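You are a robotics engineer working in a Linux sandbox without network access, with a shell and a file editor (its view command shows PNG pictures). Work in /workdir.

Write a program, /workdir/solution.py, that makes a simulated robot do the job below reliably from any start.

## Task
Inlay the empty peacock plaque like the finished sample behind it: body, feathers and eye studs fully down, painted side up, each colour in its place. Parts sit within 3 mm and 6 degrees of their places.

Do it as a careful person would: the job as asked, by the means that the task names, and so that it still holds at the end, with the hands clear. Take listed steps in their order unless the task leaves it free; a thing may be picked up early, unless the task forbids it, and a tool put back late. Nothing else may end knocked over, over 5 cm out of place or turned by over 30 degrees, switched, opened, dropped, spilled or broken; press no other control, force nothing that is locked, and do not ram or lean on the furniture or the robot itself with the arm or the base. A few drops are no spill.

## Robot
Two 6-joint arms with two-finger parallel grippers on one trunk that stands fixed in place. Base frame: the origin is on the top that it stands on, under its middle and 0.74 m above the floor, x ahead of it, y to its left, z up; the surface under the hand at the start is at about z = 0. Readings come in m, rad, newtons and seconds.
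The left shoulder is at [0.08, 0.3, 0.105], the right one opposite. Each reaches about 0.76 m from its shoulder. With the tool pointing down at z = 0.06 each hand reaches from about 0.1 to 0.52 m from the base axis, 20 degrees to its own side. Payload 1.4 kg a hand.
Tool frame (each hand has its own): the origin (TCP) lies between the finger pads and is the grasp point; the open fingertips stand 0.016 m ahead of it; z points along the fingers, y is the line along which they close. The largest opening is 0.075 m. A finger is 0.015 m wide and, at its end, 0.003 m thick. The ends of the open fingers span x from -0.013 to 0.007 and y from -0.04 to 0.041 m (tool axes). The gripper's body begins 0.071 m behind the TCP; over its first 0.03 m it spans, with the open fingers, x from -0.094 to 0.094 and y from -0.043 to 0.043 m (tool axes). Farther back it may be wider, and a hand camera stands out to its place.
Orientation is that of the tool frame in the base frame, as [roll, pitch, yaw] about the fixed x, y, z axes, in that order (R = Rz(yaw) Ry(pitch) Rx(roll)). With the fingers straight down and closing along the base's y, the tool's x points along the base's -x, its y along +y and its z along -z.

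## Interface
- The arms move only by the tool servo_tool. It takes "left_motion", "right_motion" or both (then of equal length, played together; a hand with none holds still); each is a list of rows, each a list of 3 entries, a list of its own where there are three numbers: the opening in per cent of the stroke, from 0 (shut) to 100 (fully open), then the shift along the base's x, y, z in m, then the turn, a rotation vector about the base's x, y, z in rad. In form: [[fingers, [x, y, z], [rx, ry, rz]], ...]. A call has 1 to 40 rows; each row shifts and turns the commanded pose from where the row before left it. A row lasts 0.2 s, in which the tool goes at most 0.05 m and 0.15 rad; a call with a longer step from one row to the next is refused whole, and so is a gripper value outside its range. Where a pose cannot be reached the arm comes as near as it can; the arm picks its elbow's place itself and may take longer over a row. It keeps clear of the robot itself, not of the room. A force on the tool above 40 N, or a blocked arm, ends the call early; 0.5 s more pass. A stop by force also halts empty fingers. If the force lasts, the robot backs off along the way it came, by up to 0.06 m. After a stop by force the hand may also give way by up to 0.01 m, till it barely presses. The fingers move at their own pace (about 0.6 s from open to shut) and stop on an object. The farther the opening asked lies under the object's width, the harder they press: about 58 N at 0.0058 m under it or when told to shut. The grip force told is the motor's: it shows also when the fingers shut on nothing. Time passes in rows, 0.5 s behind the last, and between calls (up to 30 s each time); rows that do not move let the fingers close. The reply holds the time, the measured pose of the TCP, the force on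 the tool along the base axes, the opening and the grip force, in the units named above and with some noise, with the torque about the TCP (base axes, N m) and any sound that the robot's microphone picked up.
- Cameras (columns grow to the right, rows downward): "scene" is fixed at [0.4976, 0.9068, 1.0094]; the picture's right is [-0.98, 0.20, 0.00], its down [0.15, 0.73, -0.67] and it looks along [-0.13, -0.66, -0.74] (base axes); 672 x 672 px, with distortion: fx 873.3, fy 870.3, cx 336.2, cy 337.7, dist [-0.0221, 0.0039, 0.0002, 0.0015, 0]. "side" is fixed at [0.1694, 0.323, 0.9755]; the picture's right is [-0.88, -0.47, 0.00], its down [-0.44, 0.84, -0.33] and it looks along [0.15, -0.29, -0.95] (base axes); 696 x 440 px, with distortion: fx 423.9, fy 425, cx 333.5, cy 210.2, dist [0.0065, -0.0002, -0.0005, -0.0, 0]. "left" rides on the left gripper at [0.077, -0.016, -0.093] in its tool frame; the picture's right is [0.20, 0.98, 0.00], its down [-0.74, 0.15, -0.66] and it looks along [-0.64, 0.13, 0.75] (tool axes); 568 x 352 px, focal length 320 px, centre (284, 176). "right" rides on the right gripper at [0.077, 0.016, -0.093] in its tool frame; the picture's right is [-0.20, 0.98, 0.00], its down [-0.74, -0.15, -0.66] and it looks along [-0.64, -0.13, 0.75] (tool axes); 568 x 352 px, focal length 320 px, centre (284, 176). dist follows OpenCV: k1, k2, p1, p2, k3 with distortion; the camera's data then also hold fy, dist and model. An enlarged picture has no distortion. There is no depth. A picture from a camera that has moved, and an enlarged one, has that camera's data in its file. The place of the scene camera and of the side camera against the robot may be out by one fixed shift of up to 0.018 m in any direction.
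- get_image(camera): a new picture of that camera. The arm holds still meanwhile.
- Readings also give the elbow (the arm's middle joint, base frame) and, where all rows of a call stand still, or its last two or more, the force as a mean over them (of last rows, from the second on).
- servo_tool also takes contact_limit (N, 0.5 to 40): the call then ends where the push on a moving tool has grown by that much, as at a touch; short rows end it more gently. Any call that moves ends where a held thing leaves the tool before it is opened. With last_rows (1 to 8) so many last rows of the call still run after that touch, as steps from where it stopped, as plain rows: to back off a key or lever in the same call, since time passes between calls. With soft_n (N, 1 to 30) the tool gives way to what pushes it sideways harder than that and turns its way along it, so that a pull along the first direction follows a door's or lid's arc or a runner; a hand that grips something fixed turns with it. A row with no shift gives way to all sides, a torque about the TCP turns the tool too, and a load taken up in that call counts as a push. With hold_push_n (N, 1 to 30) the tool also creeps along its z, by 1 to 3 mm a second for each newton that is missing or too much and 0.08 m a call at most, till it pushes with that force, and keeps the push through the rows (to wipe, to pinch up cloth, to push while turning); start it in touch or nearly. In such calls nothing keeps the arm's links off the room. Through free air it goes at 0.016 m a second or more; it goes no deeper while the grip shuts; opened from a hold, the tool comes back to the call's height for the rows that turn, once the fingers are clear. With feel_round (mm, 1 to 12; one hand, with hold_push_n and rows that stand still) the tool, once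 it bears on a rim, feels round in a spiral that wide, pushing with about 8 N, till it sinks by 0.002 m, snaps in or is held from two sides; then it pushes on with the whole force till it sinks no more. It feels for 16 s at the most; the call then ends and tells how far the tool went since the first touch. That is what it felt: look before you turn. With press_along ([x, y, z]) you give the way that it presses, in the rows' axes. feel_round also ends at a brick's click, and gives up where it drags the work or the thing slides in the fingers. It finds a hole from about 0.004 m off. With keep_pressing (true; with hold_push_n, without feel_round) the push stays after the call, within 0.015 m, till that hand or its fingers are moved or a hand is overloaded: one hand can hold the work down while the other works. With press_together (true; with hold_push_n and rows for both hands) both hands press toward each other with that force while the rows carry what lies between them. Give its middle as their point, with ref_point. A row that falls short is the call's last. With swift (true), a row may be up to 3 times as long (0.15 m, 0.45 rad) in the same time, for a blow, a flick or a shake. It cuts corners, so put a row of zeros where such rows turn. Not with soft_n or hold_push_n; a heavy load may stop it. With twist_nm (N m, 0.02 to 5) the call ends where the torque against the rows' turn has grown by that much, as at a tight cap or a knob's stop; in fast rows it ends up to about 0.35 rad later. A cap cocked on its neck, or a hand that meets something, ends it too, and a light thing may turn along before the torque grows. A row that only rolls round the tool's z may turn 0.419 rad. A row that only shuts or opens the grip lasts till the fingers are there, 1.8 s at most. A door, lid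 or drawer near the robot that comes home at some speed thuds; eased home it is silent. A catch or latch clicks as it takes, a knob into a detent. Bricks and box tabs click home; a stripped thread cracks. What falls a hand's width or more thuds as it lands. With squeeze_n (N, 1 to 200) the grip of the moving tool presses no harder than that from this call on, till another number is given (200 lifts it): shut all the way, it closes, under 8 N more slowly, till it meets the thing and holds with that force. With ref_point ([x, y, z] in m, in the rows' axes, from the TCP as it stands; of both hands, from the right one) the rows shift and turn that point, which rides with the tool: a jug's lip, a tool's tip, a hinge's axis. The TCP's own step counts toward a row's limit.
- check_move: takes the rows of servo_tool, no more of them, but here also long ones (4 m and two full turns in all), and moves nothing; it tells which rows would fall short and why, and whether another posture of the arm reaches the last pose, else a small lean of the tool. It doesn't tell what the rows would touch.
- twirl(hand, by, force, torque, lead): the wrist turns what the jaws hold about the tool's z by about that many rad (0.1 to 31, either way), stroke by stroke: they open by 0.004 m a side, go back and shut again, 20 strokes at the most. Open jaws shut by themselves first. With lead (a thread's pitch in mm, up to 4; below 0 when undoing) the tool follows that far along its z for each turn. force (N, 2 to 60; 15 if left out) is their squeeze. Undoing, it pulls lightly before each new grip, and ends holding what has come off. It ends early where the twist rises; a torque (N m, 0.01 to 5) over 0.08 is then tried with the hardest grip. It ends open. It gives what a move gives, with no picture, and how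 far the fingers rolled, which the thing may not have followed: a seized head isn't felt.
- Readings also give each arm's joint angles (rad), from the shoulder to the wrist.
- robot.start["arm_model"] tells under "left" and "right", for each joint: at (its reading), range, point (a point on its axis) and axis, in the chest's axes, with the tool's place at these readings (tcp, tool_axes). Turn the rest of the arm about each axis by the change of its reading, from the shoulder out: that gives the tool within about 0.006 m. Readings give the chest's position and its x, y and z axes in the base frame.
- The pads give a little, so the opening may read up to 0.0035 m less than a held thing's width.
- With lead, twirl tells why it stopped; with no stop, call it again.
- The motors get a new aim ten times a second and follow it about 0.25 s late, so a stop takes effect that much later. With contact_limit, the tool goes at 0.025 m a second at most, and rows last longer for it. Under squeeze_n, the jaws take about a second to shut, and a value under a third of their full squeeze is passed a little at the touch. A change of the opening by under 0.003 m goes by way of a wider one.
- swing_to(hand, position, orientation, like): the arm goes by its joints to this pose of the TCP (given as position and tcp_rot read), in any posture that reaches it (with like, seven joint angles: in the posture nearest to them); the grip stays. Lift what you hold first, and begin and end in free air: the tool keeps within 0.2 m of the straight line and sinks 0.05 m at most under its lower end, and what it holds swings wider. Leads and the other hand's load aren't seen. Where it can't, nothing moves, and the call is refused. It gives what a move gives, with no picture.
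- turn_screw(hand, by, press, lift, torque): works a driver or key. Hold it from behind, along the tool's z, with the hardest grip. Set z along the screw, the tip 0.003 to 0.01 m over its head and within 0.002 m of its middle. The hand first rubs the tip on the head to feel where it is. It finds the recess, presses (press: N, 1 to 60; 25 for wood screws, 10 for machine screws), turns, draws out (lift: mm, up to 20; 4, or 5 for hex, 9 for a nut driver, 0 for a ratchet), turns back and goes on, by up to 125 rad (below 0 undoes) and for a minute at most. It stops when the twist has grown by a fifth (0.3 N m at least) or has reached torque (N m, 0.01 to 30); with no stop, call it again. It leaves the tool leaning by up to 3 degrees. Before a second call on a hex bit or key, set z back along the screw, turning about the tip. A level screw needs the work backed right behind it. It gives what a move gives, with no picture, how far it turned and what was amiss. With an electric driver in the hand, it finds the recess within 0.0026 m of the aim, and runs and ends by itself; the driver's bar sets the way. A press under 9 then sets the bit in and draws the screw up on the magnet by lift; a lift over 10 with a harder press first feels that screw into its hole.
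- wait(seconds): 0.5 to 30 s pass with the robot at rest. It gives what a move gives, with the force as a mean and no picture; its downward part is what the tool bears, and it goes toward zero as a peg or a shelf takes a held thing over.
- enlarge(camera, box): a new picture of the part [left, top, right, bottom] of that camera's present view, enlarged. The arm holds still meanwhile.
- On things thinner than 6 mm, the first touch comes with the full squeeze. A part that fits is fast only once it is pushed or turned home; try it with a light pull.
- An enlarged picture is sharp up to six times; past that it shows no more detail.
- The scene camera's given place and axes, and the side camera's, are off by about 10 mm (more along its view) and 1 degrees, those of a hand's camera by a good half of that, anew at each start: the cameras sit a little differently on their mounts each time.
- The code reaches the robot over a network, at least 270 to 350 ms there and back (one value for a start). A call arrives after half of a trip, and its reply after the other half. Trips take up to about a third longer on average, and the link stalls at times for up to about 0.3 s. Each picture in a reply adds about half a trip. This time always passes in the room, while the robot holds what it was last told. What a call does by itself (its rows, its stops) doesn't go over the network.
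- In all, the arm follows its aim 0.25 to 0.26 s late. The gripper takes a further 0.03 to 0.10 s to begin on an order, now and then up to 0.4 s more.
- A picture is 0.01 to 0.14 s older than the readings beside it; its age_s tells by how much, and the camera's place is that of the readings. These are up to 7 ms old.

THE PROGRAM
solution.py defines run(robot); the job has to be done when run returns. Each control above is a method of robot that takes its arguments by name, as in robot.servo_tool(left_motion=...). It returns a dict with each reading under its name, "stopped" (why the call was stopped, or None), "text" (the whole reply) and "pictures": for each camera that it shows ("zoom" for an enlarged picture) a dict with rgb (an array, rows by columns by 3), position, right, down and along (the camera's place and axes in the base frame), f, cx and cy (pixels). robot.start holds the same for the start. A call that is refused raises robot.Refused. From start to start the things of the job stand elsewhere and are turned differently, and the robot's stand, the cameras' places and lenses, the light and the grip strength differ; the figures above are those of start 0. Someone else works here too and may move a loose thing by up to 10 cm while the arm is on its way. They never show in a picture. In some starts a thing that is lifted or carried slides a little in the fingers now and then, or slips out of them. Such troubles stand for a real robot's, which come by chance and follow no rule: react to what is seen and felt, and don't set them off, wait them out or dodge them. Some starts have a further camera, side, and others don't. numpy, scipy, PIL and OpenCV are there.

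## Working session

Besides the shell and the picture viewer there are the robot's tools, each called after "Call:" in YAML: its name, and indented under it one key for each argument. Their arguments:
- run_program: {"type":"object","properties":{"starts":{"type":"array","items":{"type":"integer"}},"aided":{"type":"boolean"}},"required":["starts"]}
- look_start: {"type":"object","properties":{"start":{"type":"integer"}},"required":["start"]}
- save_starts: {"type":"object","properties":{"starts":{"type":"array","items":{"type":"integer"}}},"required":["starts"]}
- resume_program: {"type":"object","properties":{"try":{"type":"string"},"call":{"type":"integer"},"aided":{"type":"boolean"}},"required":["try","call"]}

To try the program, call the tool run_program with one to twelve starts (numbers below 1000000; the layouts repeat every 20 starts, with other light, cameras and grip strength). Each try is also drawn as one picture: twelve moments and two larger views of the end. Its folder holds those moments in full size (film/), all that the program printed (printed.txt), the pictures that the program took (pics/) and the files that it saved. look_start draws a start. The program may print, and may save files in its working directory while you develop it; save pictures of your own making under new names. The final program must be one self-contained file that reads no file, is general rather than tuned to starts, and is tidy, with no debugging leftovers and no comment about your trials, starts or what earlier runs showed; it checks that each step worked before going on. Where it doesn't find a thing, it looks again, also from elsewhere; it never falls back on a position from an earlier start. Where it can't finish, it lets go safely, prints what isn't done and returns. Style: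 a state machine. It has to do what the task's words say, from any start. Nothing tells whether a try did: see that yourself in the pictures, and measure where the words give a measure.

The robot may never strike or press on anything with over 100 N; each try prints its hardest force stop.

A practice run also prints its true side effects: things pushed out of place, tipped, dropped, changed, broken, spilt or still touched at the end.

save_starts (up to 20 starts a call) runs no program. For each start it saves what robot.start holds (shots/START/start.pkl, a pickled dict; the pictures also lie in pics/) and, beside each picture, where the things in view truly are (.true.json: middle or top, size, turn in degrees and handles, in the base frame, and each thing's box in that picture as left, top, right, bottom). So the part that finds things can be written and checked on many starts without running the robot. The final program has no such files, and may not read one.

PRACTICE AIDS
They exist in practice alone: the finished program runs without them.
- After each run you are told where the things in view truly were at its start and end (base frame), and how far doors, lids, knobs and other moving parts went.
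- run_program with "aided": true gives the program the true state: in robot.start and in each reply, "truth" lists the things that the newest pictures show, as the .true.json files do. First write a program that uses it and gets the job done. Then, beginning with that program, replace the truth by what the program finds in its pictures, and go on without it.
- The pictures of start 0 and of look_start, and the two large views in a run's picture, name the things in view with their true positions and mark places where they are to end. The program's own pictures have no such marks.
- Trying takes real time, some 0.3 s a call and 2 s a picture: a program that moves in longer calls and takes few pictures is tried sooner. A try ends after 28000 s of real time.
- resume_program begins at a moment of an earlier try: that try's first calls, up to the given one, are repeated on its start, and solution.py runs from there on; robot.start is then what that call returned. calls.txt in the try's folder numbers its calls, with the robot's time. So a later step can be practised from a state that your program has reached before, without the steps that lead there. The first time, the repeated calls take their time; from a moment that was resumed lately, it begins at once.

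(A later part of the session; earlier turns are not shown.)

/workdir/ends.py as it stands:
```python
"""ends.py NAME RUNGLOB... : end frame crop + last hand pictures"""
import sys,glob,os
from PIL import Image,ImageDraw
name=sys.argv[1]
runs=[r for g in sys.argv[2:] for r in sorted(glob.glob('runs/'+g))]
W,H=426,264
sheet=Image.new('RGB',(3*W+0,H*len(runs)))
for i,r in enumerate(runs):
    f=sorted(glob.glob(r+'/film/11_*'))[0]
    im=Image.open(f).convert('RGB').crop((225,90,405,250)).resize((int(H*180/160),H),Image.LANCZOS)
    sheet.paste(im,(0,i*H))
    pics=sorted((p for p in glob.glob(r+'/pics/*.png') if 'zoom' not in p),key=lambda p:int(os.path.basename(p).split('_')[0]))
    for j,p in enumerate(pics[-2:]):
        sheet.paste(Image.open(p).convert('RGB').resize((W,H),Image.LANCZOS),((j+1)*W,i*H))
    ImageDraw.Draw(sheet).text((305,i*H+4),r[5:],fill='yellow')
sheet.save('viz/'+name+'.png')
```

View /workdir/viz/f34a.png

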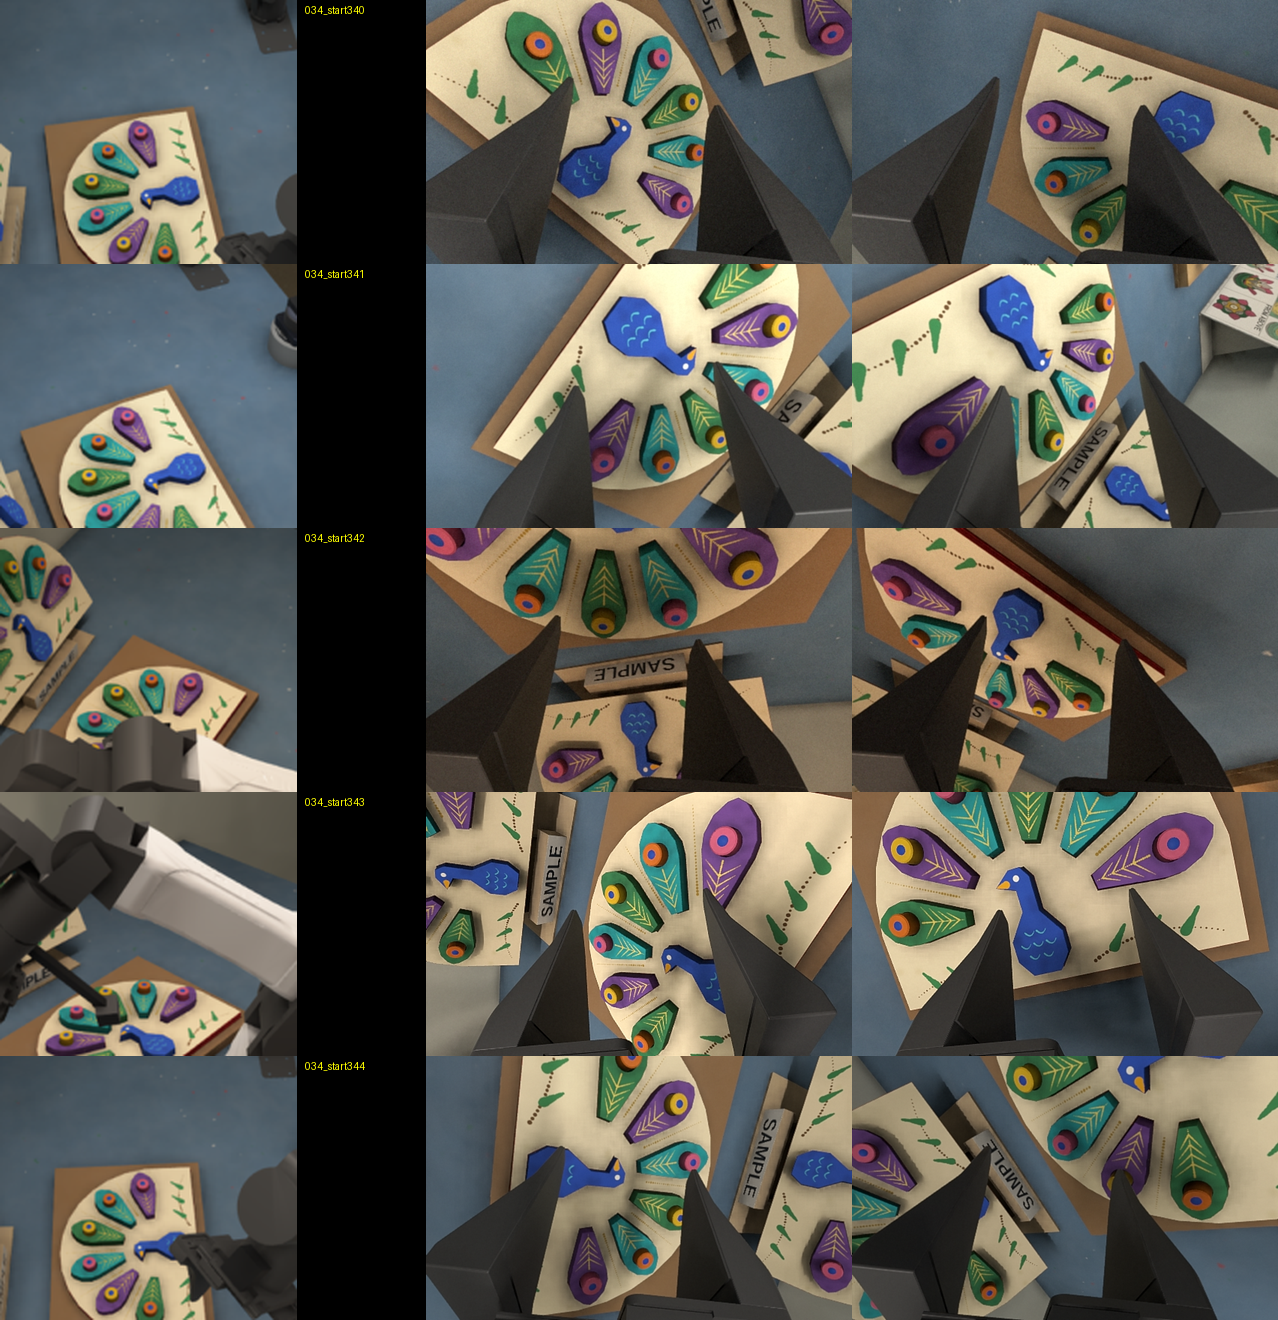

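View /workdir/viz/f34b.png

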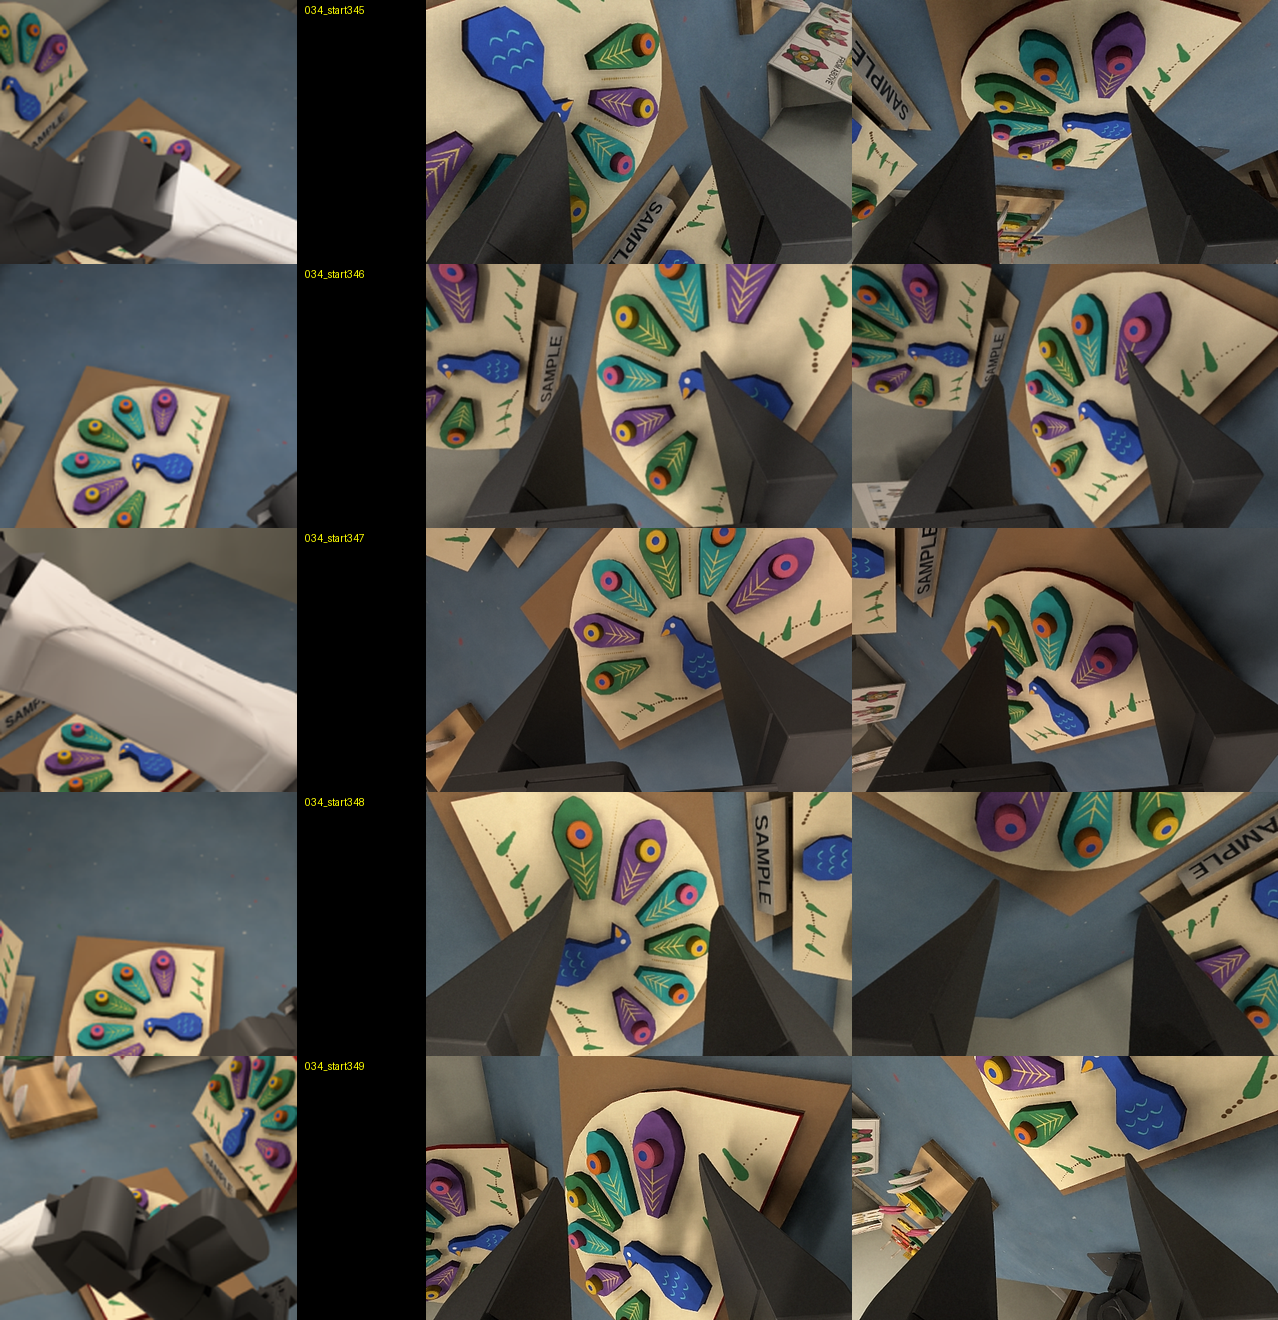

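Call:
run_program:
  starts: [350,351,352,353,354,355,356,357,358,359]

```text
start 350: the program ran to its end; ended at 1000 s after 431 calls; force stops 0; side effects: none; picture: runs/035_start350/film.png
truly, at the start (base frame, m): peacock body middle [0.572, -0.246, 0.01], turned -11.0 degrees; tail feather middle [0.557, 0.226, 0.01], turned 33.0 degrees; eye stud middle [0.476, -0.239, 0.016], turned -59.0 degrees; tail feather middle [0.337, -0.307, 0.01], turned -172.0 degrees; eye stud middle [0.446, -0.327, 0.016], turned -86.0 degrees; tail feather middle [0.135, 0.131, 0.01], turned -30.0 degrees; eye stud middle [0.431, -0.249, 0.016], turned 69.0 degrees; tail feather middle [0.223, -0.27, 0.01], turned 158.0 degrees; eye stud middle [0.398, -0.465, 0.016], turned -89.0 degrees; tail feather middle [0.451, 0.229, 0.01], turned 34.0 degrees; eye stud middle [0.15, -0.266, 0.016], turned -123.0 degrees; tail feather middle [0.348, 0.229, 0.01], turned 26.0 degrees; eye stud middle [0.319, -0.43, 0.016], turned -15.0 degrees; lotus petal middle [0.413, 0.433, 0.053], turned -90.0 degrees; lotus petal middle [0.293, 0.399, 0.053], turned -90.0 degrees; petal rack middle [0.347, 0.475, 0.014], turned -90.0 degrees
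truly, at the end (base frame, m): peacock body middle [0.31, -0.02, 0.03], turned -90.0 degrees; tail feather middle [0.334, 0.079, 0.03], turned -10.0 degrees; eye stud middle [0.393, -0.104, 0.036], turned -92.0 degrees; tail feather middle [0.333, -0.12, 0.03], turned -170.0 degrees; tail feather middle [0.384, -0.095, 0.03], turned -139.0 degrees; eye stud middle [0.425, 0.012, 0.036], turned -78.0 degrees; tail feather middle [0.412, -0.048, 0.03], turned -106.0 degrees; eye stud middle [0.392, 0.065, 0.036], turned -72.0 degrees; tail feather middle [0.413, 0.008, 0.03], turned -74.0 degrees; eye stud middle [0.335, 0.092, 0.036], turned -162.0 degrees; tail feather middle [0.383, 0.055, 0.03], turned -42.0 degrees; eye stud middle [0.336, -0.132, 0.036], turned 41.0 degrees; lotus petal middle [0.293, 0.399, 0.053], turned -90.0 degrees; lotus petal middle [0.293, 0.475, 0.053], turned -90.0 degrees; lotus petal middle [0.293, 0.551, 0.053], turned -90.0 degrees; lotus petal middle [0.413, 0.433, 0.053], turned -90.0 degrees

start 351: the program ran to its end; ended at 1094 s after 468 calls; force stops 0; side effects: none; picture: runs/035_start351/film.png
truly, at the start (base frame, m): peacock body middle [0.513, -0.173, 0.01], turned -103.0 degrees; tail feather middle [0.532, 0.281, 0.01], turned 1.0 degrees; eye stud middle [0.413, -0.196, 0.016], turned -94.0 degrees; tail feather middle [0.336, -0.182, 0.01], turned -163.0 degrees; eye stud middle [0.386, -0.34, 0.016], turned -112.0 degrees; tail feather middle [0.186, 0.332, 0.01], turned -36.0 degrees; eye stud middle [0.439, -0.126, 0.016], turned -97.0 degrees; tail feather middle [0.198, -0.183, 0.01], turned 174.0 degrees; eye stud middle [0.422, -0.234, 0.016], turned -101.0 degrees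; tail feather middle [0.394, 0.36, 0.01], turned 3.0 degrees; eye stud middle [0.257, -0.202, 0.016], turned -75.0 degrees; tail feather middle [0.29, 0.33, 0.01], turned -18.0 degrees; eye stud middle [0.423, -0.292, 0.016], turned -54.0 degrees; lotus petal middle [0.293, 0.499, 0.053], turned -90.0 degrees; empty peacock plaque middle [0.364, 0.08, 0.02], turned -90.0 degrees; lotus petal middle [0.413, 0.533, 0.053], turned -90.0 degrees
truly, at the end (base frame, m): peacock body middle [0.311, 0.08, 0.03], turned -90.0 degrees; tail feather middle [0.415, 0.053, 0.03], turned -106.0 degrees; eye stud middle [0.337, 0.192, 0.036], turned 16.0 degrees; tail feather middle [0.334, -0.019, 0.03], turned -170.0 degrees; eye stud middle [0.426, 0.049, 0.036], turned 97.0 degrees; tail feather middle [0.414, 0.108, 0.03], turned -74.0 degrees; eye stud middle [0.337, -0.032, 0.036], turned -89.0 degrees; tail feather middle [0.335, 0.179, 0.03], turned -10.0 degrees; eye stud middle [0.393, 0.165, 0.036], turned 51.0 degrees; tail feather middle [0.385, 0.006, 0.03], turned -138.0 degrees; eye stud middle [0.394, -0.004, 0.036], turned 42.0 degrees; tail feather middle [0.384, 0.156, 0.03], turned -42.0 degrees; eye stud middle [0.426, 0.112, 0.036], turned -38.0 degrees; lotus petal middle [0.293, 0.499, 0.053], turned -90.0 degrees; lotus petal middle [0.293, 0.575, 0.053], turned -90.0 degrees; lotus petal middle [0.413, 0.533, 0.053], turned -90.0 degrees

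start 352: the program ran to its end; ended at 1034 s after 457 calls; force stops 0; side effects: none; picture: runs/035_start352/film.png
truly, at the start (base frame, m): peacock body middle [0.46, -0.172, 0.01], turned -108.0 degrees; tail feather middle [0.524, 0.384, 0.01], turned -86.0 degrees; eye stud middle [0.601, -0.143, 0.016], turned -87.0 degrees; tail feather middle [0.357, -0.172, 0.01], turned 178.0 degrees; eye stud middle [0.286, -0.251, 0.016], turned -112.0 degrees; tail feather middle [0.186, 0.339, 0.01], turned 31.0 degrees; eye stud middle [0.361, -0.255, 0.016], turned -57.0 degrees; tail feather middle [0.267, -0.174, 0.01], turned -149.0 degrees; eye stud middle [0.52, -0.334, 0.016], turned -126.0 degrees; tail feather middle [0.434, 0.36, 0.01], turned -9.0 degrees; eye stud middle [0.274, -0.338, 0.016], turned -59.0 degrees; tail feather middle [0.33, 0.361, 0.01], turned -12.0 degrees; eye stud middle [0.435, -0.261, 0.016], turned -122.0 degrees; lotus petal middle [0.293, 0.499, 0.053], turned -90.0 degrees; empty peacock plaque middle [0.364, 0.08, 0.02], turned -90.0 degrees; plaque jig middle [0.364, 0.08, 0.009], turned -90.0 degrees
truly, at the end (base frame, m): peacock body middle [0.311, 0.081, 0.03], turned -90.0 degrees; tail feather middle [0.334, 0.18, 0.03], turned -10.0 degrees; eye stud middle [0.337, 0.193, 0.036], turned 7.0 degrees; tail feather middle [0.335, -0.018, 0.03], turned -170.0 degrees; eye stud middle [0.425, 0.049, 0.036], turned 37.0 degrees; tail feather middle [0.414, 0.108, 0.03], turned -74.0 degrees; eye stud middle [0.425, 0.112, 0.036], turned -25.0 degrees; tail feather middle [0.414, 0.053, 0.03], turned -106.0 degrees; eye stud middle [0.392, 0.165, 0.036], turned 103.0 degrees; tail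 feather middle [0.385, 0.007, 0.03], turned -138.0 degrees; eye stud middle [0.393, -0.003, 0.036], turned 103.0 degrees; tail feather middle [0.384, 0.156, 0.03], turned -42.0 degrees; eye stud middle [0.337, -0.031, 0.036], turned -83.0 degrees; lotus petal middle [0.293, 0.499, 0.053], turned -90.0 degrees; lotus petal middle [0.293, 0.575, 0.053], turned -90.0 degrees; lotus petal middle [0.413, 0.533, 0.053], turned -90.0 degrees

start 353: the program ran to its end; ended at 1251 s after 531 calls; force stops 0; side effects: none; picture: runs/035_start353/film.png
truly, at the start (base frame, m): peacock body middle [0.591, -0.041, 0.01], turned -67.0 degrees; tail feather middle [0.561, 0.407, 0.01], turned -16.0 degrees; eye stud middle [0.564, -0.152, 0.016], turned 117.0 degrees; tail feather middle [0.383, -0.124, 0.01], turned 173.0 degrees; eye stud middle [0.337, -0.279, 0.016], turned 91.0 degrees; tail feather middle [0.265, 0.408, 0.01], turned 17.0 degrees; eye stud middle [0.455, -0.129, 0.016], turned -120.0 degrees; tail feather middle [0.198, -0.068, 0.01], turned -177.0 degrees; eye stud middle [0.502, -0.224, 0.016], turned -65.0 degrees; tail feather middle [0.431, 0.397, 0.01], turned -32.0 degrees; eye stud middle [0.204, -0.146, 0.016], turned -13.0 degrees; tail feather middle [0.346, 0.417, 0.01], turned 9.0 degrees; eye stud middle [0.295, -0.2, 0.016], turned -86.0 degrees; empty peacock plaque middle [0.364, 0.13, 0.02], turned -90.0 degrees; plaque jig middle [0.364, 0.13, 0.009], turned -90.0 degrees; finished sample middle [0.623, 0.179, 0.121], turned -98.0 degrees
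truly, at the end (base frame, m): peacock body middle [0.311, 0.129, 0.03], turned -90.0 degrees; tail feather middle [0.413, 0.101, 0.03], turned -106.0 degrees; eye stud middle [0.392, 0.044, 0.036], turned -85.0 degrees; tail feather middle [0.334, 0.031, 0.03], turned -171.0 degrees; eye stud middle [0.392, 0.214, 0.036], turned -151.0 degrees; tail feather middle [0.413, 0.157, 0.03], turned -74.0 degrees; eye stud middle [0.335, 0.018, 0.036], turned -157.0 degrees; tail feather middle [0.335, 0.228, 0.03], turned -10.0 degrees; eye stud middle [0.425, 0.098, 0.036], turned -159.0 degrees; tail feather middle [0.383, 0.054, 0.03], turned -139.0 degrees; eye stud middle [0.337, 0.241, 0.036], turned -120.0 degrees; tail feather middle [0.384, 0.204, 0.03], turned -42.0 degrees; eye stud middle [0.425, 0.161, 0.036], turned -73.0 degrees; lotus petal middle [0.293, 0.549, 0.053], turned -90.0 degrees; lotus petal middle [0.293, 0.625, 0.053], turned -90.0 degrees; lotus petal middle [0.413, 0.583, 0.053], turned -90.0 degrees
the blue part is not down in the seat of the body
the purple part is not where it was

start 354: the program ran to its end; ended at 1136 s after 472 calls; force stops 0; side effects: none; picture: runs/035_start354/film.png
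truly, at the start (base frame, m): peacock body middle [0.421, -0.257, 0.01], turned -166.0 degrees; tail feather middle [0.57, 0.153, 0.01], turned -54.0 degrees; eye stud middle [0.494, -0.354, 0.016], turned -120.0 degrees; tail feather middle [0.35, -0.309, 0.01], turned -178.0 degrees; eye stud middle [0.209, -0.369, 0.016], turned -114.0 degrees; tail feather middle [0.245, 0.285, 0.01], turned 154.0 degrees; eye stud middle [0.488, -0.297, 0.016], turned -120.0 degrees; tail feather middle [0.135, -0.188, 0.01], turned -167.0 degrees; eye stud middle [0.473, -0.462, 0.016], turned -96.0 degrees; tail feather middle [0.465, 0.257, 0.01], turned -13.0 degrees; eye stud middle [0.348, -0.424, 0.016], turned 141.0 degrees; tail feather middle [0.334, 0.25, 0.01], turned 21.0 degrees; eye stud middle [0.278, -0.309, 0.016], turned -82.0 degrees; lotus petal middle [0.413, 0.433, 0.053], turned -90.0 degrees; lotus petal middle [0.293, 0.399, 0.053], turned -90.0 degrees; petal rack middle [0.347, 0.475, 0.014], turned -90.0 degrees
truly, at the end (base frame, m): peacock body middle [0.31, -0.02, 0.03], turned -90.0 degrees; tail feather middle [0.333, 0.08, 0.03], turned -10.0 degrees; eye stud middle [0.336, 0.092, 0.036], turned -83.0 degrees; tail feather middle [0.333, -0.118, 0.03], turned -170.0 degrees; eye stud middle [0.393, 0.065, 0.036], turned 86.0 degrees; tail feather middle [0.413, 0.008, 0.03], turned -74.0 degrees; eye stud middle [0.336, -0.131, 0.036], turned -47.0 degrees; tail feather middle [0.412, -0.048, 0.03], turned -106.0 degrees; eye stud middle [0.424, -0.051, 0.036], turned 128.0 degrees; tail feather middle [0.383, -0.094, 0.03], turned -138.0 degrees; eye stud middle [0.392, -0.103, 0.036], turned -161.0 degrees; tail feather middle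 [0.384, 0.055, 0.03], turned -42.0 degrees; eye stud middle [0.425, 0.012, 0.036], turned -154.0 degrees; lotus petal middle [0.293, 0.399, 0.053], turned -90.0 degrees; lotus petal middle [0.293, 0.475, 0.053], turned -90.0 degrees; lotus petal middle [0.413, 0.433, 0.053], turned -90.0 degrees
the teal part is not down in the seat of feather 3

start 355: the program ran to its end; ended at 962 s after 404 calls; force stops 0; side effects: none; picture: runs/035_start355/film.png
truly, at the start (base frame, m): peacock body middle [0.395, -0.281, 0.01], turned -87.0 degrees; tail feather middle [0.544, 0.218, 0.01], turned 15.0 degrees; eye stud middle [0.49, -0.355, 0.016], turned 148.0 degrees; tail feather middle [0.294, -0.288, 0.01], turned -24.0 degrees; eye stud middle [0.275, -0.381, 0.016], turned 3.0 degrees; tail feather middle [0.129, 0.153, 0.01], turned -27.0 degrees; eye stud middle [0.315, -0.381, 0.016], turned -115.0 degrees; tail feather middle [0.13, -0.172, 0.01], turned -164.0 degrees; eye stud middle [0.44, -0.419, 0.016], turned -85.0 degrees; tail feather middle [0.373, 0.284, 0.01], turned -38.0 degrees; eye stud middle [0.201, -0.364, 0.016], turned -121.0 degrees; tail feather middle [0.225, 0.247, 0.01], turned -142.0 degrees; eye stud middle [0.323, -0.431, 0.016], turned -74.0 degrees; lotus petal middle [0.363, 0.433, 0.053], turned -90.0 degrees; lotus petal middle [0.243, 0.399, 0.053], turned -90.0 degrees; petal rack middle [0.297, 0.475, 0.014], turned -90.0 degrees
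truly, at the end (base frame, m): peacock body middle [0.261, -0.02, 0.03], turned -90.0 degrees; tail feather middle [0.285, 0.079, 0.03], turned -11.0 degrees; eye stud middle [0.342, -0.103, 0.036], turned -125.0 degrees; tail feather middle [0.285, -0.118, 0.03], turned -170.0 degrees; eye stud middle [0.342, 0.066, 0.036], turned -38.0 degrees; tail feather middle [0.364, 0.009, 0.03], turned -74.0 degrees; eye stud middle [0.376, 0.013, 0.036], turned 50.0 degrees; tail feather middle [0.364, -0.047, 0.03], turned -106.0 degrees; eye stud middle [0.375, -0.05, 0.036], turned 17.0 degrees; tail feather middle [0.334, -0.093, 0.03], turned -138.0 degrees; eye stud middle [0.286, 0.092, 0.036], turned 77.0 degrees; tail feather middle [0.334, 0.056, 0.03], turned -42.0 degrees; eye stud middle [0.286, -0.131, 0.036], turned -8.0 degrees; lotus petal middle [0.243, 0.399, 0.053], turned -90.0 degrees; lotus petal middle [0.243, 0.475, 0.053], turned -90.0 degrees; lotus petal middle [0.243, 0.551, 0.053], turned -90.0 degrees
grip: the hand met something

start 356: the program ran to its end; ended at 1049 s after 453 calls; force stops 0; side effects: none; picture: runs/035_start356/film.png
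truly, at the start (base frame, m): peacock body middle [0.596, -0.144, 0.01], turned -120.0 degrees; tail feather middle [0.476, 0.326, 0.01], turned -14.0 degrees; eye stud middle [0.493, -0.264, 0.016], turned -158.0 degrees; tail feather middle [0.342, -0.24, 0.01], turned -167.0 degrees; eye stud middle [0.256, -0.232, 0.016], turned -37.0 degrees; tail feather middle [0.177, 0.26, 0.01], turned -154.0 degrees; eye stud middle [0.504, -0.2, 0.016], turned 126.0 degrees; tail feather middle [0.144, -0.151, 0.01], turned -176.0 degrees; eye stud middle [0.399, -0.308, 0.016], turned 84.0 degrees; tail feather middle [0.397, 0.298, 0.01], turned -2.0 degrees; eye stud middle [0.296, -0.358, 0.016], turned -104.0 degrees; tail feather middle [0.283, 0.315, 0.01], turned 3.0 degrees; eye stud middle [0.486, -0.311, 0.016], turned -92.0 degrees; lotus petal middle [0.293, 0.449, 0.053], turned -90.0 degrees; lotus petal middle [0.413, 0.483, 0.053], turned -90.0 degrees; petal rack middle [0.347, 0.525, 0.014], turned -90.0 degrees
truly, at the end (base frame, m): peacock body middle [0.31, 0.029, 0.03], turned -90.0 degrees; tail feather middle [0.334, 0.128, 0.03], turned -10.0 degrees; eye stud middle [0.337, 0.141, 0.036], turned -105.0 degrees; tail feather middle [0.334, -0.07, 0.03], turned -170.0 degrees; eye stud middle [0.426, -0.002, 0.036], turned 98.0 degrees; tail feather middle [0.414, 0.057, 0.03], turned -74.0 degrees; eye stud middle [0.426, 0.06, 0.036], turned 158.0 degrees; tail feather middle [0.414, 0.002, 0.03], turned -107.0 degrees; eye stud middle [0.393, 0.114, 0.036], turned -152.0 degrees; tail feather middle [0.384, -0.046, 0.03], turned -138.0 degrees; eye stud middle [0.392, -0.055, 0.036], turned 45.0 degrees; tail feather middle [0.384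, 0.105, 0.03], turned -42.0 degrees; eye stud middle [0.336, -0.083, 0.036], turned 26.0 degrees; lotus petal middle [0.293, 0.449, 0.053], turned -90.0 degrees; lotus petal middle [0.413, 0.483, 0.053], turned -90.0 degrees; lotus petal middle [0.293, 0.601, 0.053], turned -90.0 degrees

start 357: the program ran to its end; ended at 3323 s after 1290 calls; force stops 0; side effects: none; picture: runs/035_start357/film.png
truly, at the start (base frame, m): peacock body middle [0.469, -0.161, 0.01], turned -136.0 degrees; tail feather middle [0.595, 0.3, 0.01], turned 174.0 degrees; eye stud middle [0.472, -0.246, 0.016], turned -116.0 degrees; tail feather middle [0.35, -0.168, 0.01], turned 162.0 degrees; eye stud middle [0.227, -0.245, 0.016], turned -115.0 degrees; tail feather middle [0.178, 0.317, 0.01], turned 32.0 degrees; eye stud middle [0.346, -0.3, 0.016], turned -122.0 degrees; tail feather middle [0.164, -0.069, 0.01], turned 177.0 degrees; eye stud middle [0.551, -0.277, 0.016], turned -81.0 degrees; tail feather middle [0.442, 0.364, 0.01], turned -4.0 degrees; eye stud middle [0.33, -0.357, 0.016], turned -59.0 degrees; tail feather middle [0.29, 0.327, 0.01], turned 18.0 degrees; eye stud middle [0.291, -0.28, 0.016], turned -24.0 degrees; lotus petal middle [0.293, 0.499, 0.053], turned -90.0 degrees; empty peacock plaque middle [0.364, 0.08, 0.02], turned -90.0 degrees; plaque jig middle [0.364, 0.08, 0.009], turned -90.0 degrees
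truly, at the end (base frame, m): peacock body middle [0.311, 0.078, 0.03], turned -90.0 degrees; tail feather middle [0.414, 0.051, 0.03], turned -106.0 degrees; eye stud middle [0.392, -0.006, 0.036], turned 32.0 degrees; tail feather middle [0.334, -0.02, 0.03], turned -170.0 degrees; eye stud middle [0.426, 0.047, 0.036], turned 34.0 degrees; tail feather middle [0.414, 0.106, 0.03], turned -74.0 degrees; eye stud middle [0.336, -0.033, 0.036], turned -69.0 degrees; tail feather middle [0.334, 0.177, 0.03], turned -10.0 degrees; eye stud middle [0.392, 0.162, 0.036], turned 117.0 degrees; tail feather middle [0.384, 0.004, 0.03], turned -138.0 degrees; eye stud middle [0.337, 0.189, 0.036], turned 95.0 degrees; tail feather middle [0.384, 0.153, 0.03], turned -42.0 degrees; eye stud middle [0.426, 0.109, 0.036], turned 176.0 degrees; lotus petal middle [0.293, 0.499, 0.053], turned -90.0 degrees; lotus petal middle [0.293, 0.575, 0.053], turned -90.0 degrees; lotus petal middle [0.413, 0.533, 0.053], turned -90.0 degrees
insert: the part does not go into the seat of feather 1
insert: the part does not go into the seat of feather 1
the yellow part is not where it was
insert: the part does not go into the seat of stud 3
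insert: the part does not go into the seat of stud 3
insert: the part does not go into the seat of stud 3
insert: the part does not go into the seat of stud 3
insert: the part does not go into the seat of stud 3

start 358: the program ran to its end; ended at 854 s after 378 calls; force stops 0; side effects: none; picture: runs/035_start358/film.png
truly, at the start (base frame, m): peacock body middle [0.522, -0.243, 0.01], turned -87.0 degrees; tail feather middle [0.489, 0.243, 0.01], turned -11.0 degrees; eye stud middle [0.525, -0.37, 0.016], turned -115.0 degrees; tail feather middle [0.408, -0.276, 0.01], turned -179.0 degrees; eye stud middle [0.263, -0.442, 0.016], turned -100.0 degrees; tail feather middle [0.142, 0.17, 0.01], turned 18.0 degrees; eye stud middle [0.461, -0.335, 0.016], turned -71.0 degrees; tail feather middle [0.313, -0.313, 0.01], turned -175.0 degrees; eye stud middle [0.472, -0.424, 0.016], turned -77.0 degrees; tail feather middle [0.415, 0.284, 0.01], turned -12.0 degrees; eye stud middle [0.344, -0.426, 0.016], turned -113.0 degrees; tail feather middle [0.275, 0.273, 0.01], turned 8.0 degrees; eye stud middle [0.402, -0.389, 0.016], turned 153.0 degrees; lotus petal middle [0.413, 0.433, 0.053], turned -90.0 degrees; lotus petal middle [0.293, 0.399, 0.053], turned -90.0 degrees; petal rack middle [0.347, 0.475, 0.014], turned -90.0 degrees
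truly, at the end (base frame, m): peacock body middle [0.312, -0.019, 0.03], turned -90.0 degrees; tail feather middle [0.336, 0.079, 0.03], turned -10.0 degrees; eye stud middle [0.338, 0.091, 0.036], turned 98.0 degrees; tail feather middle [0.335, -0.118, 0.03], turned -170.0 degrees; eye stud middle [0.394, 0.065, 0.036], turned -144.0 degrees; tail feather middle [0.415, 0.008, 0.03], turned -74.0 degrees; eye stud middle [0.426, 0.012, 0.036], turned 155.0 degrees; tail feather middle [0.414, -0.048, 0.03], turned -106.0 degrees; eye stud middle [0.426, -0.052, 0.036], turned -98.0 degrees; tail feather middle [0.384, -0.094, 0.03], turned -138.0 degrees; eye stud middle [0.393, -0.103, 0.036], turned -54.0 degrees; tail feather middle [0.385, 0.055, 0.03], turned -42.0 degrees; eye stud middle [0.337, -0.129, 0.036], turned -167.0 degrees; lotus petal middle [0.293, 0.399, 0.053], turned -90.0 degrees; lotus petal middle [0.293, 0.475, 0.053], turned -90.0 degrees; lotus petal middle [0.293, 0.551, 0.053], turned -90.0 degrees

start 359: the program ran to its end; ended at 1115 s after 466 calls; force stops 0; side effects: none; picture: runs/035_start359/film.png
truly, at the start (base frame, m): peacock body middle [0.547, 0.02, 0.01], turned -17.0 degrees; tail feather middle [0.575, 0.484, 0.01], turned 168.0 degrees; eye stud middle [0.6, -0.1, 0.016], turned -77.0 degrees; tail feather middle [0.354, -0.096, 0.01], turned -167.0 degrees; eye stud middle [0.207, -0.114, 0.016], turned -114.0 degrees; tail feather middle [0.208, 0.458, 0.01], turned -20.0 degrees; eye stud middle [0.433, -0.051, 0.016], turned -85.0 degrees; tail feather middle [0.182, 0.053, 0.01], turned -173.0 degrees; eye stud middle [0.403, -0.251, 0.016], turned -58.0 degrees; tail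 feather middle [0.424, 0.44, 0.01], turned -22.0 degrees; eye stud middle [0.124, -0.164, 0.016], turned -17.0 degrees; tail feather middle [0.325, 0.481, 0.01], turned 9.0 degrees; eye stud middle [0.428, -0.136, 0.016], turned -58.0 degrees; empty peacock plaque middle [0.364, 0.18, 0.02], turned -90.0 degrees; plaque jig middle [0.364, 0.18, 0.009], turned -90.0 degrees; finished sample middle [0.602, 0.257, 0.121], turned -95.0 degrees
truly, at the end (base frame, m): peacock body middle [0.311, 0.181, 0.03], turned -90.0 degrees; tail feather middle [0.413, 0.153, 0.03], turned -106.0 degrees; eye stud middle [0.392, 0.097, 0.036], turned 53.0 degrees; tail feather middle [0.384, 0.256, 0.03], turned -42.0 degrees; eye stud middle [0.392, 0.264, 0.036], turned 24.0 degrees; tail feather middle [0.384, 0.106, 0.03], turned -138.0 degrees; eye stud middle [0.426, 0.212, 0.036], turned -99.0 degrees; tail feather middle [0.335, 0.279, 0.03], turned -10.0 degrees; eye stud middle [0.426, 0.15, 0.036], turned 106.0 degrees; tail feather middle [0.414, 0.209, 0.03], turned -74.0 degrees; eye stud middle [0.337, 0.291, 0.036], turned -29.0 degrees; tail feather middle [0.335, 0.082, 0.03], turned -170.0 degrees; eye stud middle [0.337, 0.069, 0.036], turned 72.0 degrees; lotus petal middle [0.293, 0.599, 0.053], turned -90.0 degrees; lotus petal middle [0.293, 0.675, 0.053], turned -90.0 degrees; lotus petal middle [0.413, 0.633, 0.053], turned -90.0 degrees
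the orange part is not where it was
```

```bash
cd /workdir
python3 ends.py f35a '035_start35[0-4]' && python3 ends.py f35b '035_start35[5-9]'; ls runs/035_start357/pics | wc -l; cat pv.py; sed -n 1,40p runs/035_start357/calls.txt | cut -c1-200
```

```text
470
"""pv.py name run:call ... : pictures of a final-build run by call number"""
import sys,glob,os,cv2,numpy as np
ims=[]
for a in sys.argv[2:]:
    run,call=a.split(':'); d=glob.glob(f'runs/{run}*')[0]
    calls=[int(l.split()[0]) for l in open(d+'/calls.txt') if l.split()[3] in('get_image','enlarge')]
    pics=sorted(glob.glob(d+'/pics/*.png'),key=lambda p:int(os.path.basename(p).split('_')[0]))
    pics=pics[len(pics)-len(calls):]
    i=int(np.abs(np.array(calls)-int(call)).argmin())
    im=cv2.resize(cv2.imread(pics[i]),(568,352)); cv2.putText(im,f'{run} {calls[i]}',(4,16),0,.55,(0,255,255),1); ims.append(im)
while len(ims)%3: ims.append(0*ims[0])
cv2.imwrite(f'viz/{sys.argv[1]}.png',np.vstack([np.hstack(ims[i:i+3]) for i in range(0,len(ims),3)]))
1 2.7 s servo_tool
2 5.4 s servo_tool
3 8.9 s servo_tool
4 9.3 s get_image
5 11.9 s servo_tool
6 12.2 s get_image
7 20.1 s servo_tool
8 20.6 s get_image
9 26.8 s servo_tool
10 27.2 s get_image
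11 31.6 s servo_tool
12 32.0 s get_image
13 38.9 s servo_tool
14 39.3 s get_image
15 42.6 s servo_tool
16 42.9 s get_image
17 46.5 s servo_tool
18 51.0 s servo_tool
19 51.3 s get_image
20 58.0 s servo_tool
21 58.4 s get_image
22 64.0 s servo_tool
23 64.4 s get_image
24 65.4 s check_move
25 67.7 s servo_tool
26 68.1 s get_image
27 69.0 s check_move
28 74.6 s servo_tool
29 74.9 s get_image
30 79.4 s servo_tool
31 79.8 s get_image
32 85.5 s servo_tool
33 85.9 s get_image
34 89.8 s servo_tool
35 90.2 s get_image
36 95.9 s servo_tool
37 96.3 s get_image
38 101.2 s servo_tool
39 101.6 s get_image
40 106.5 s servo_tool
```

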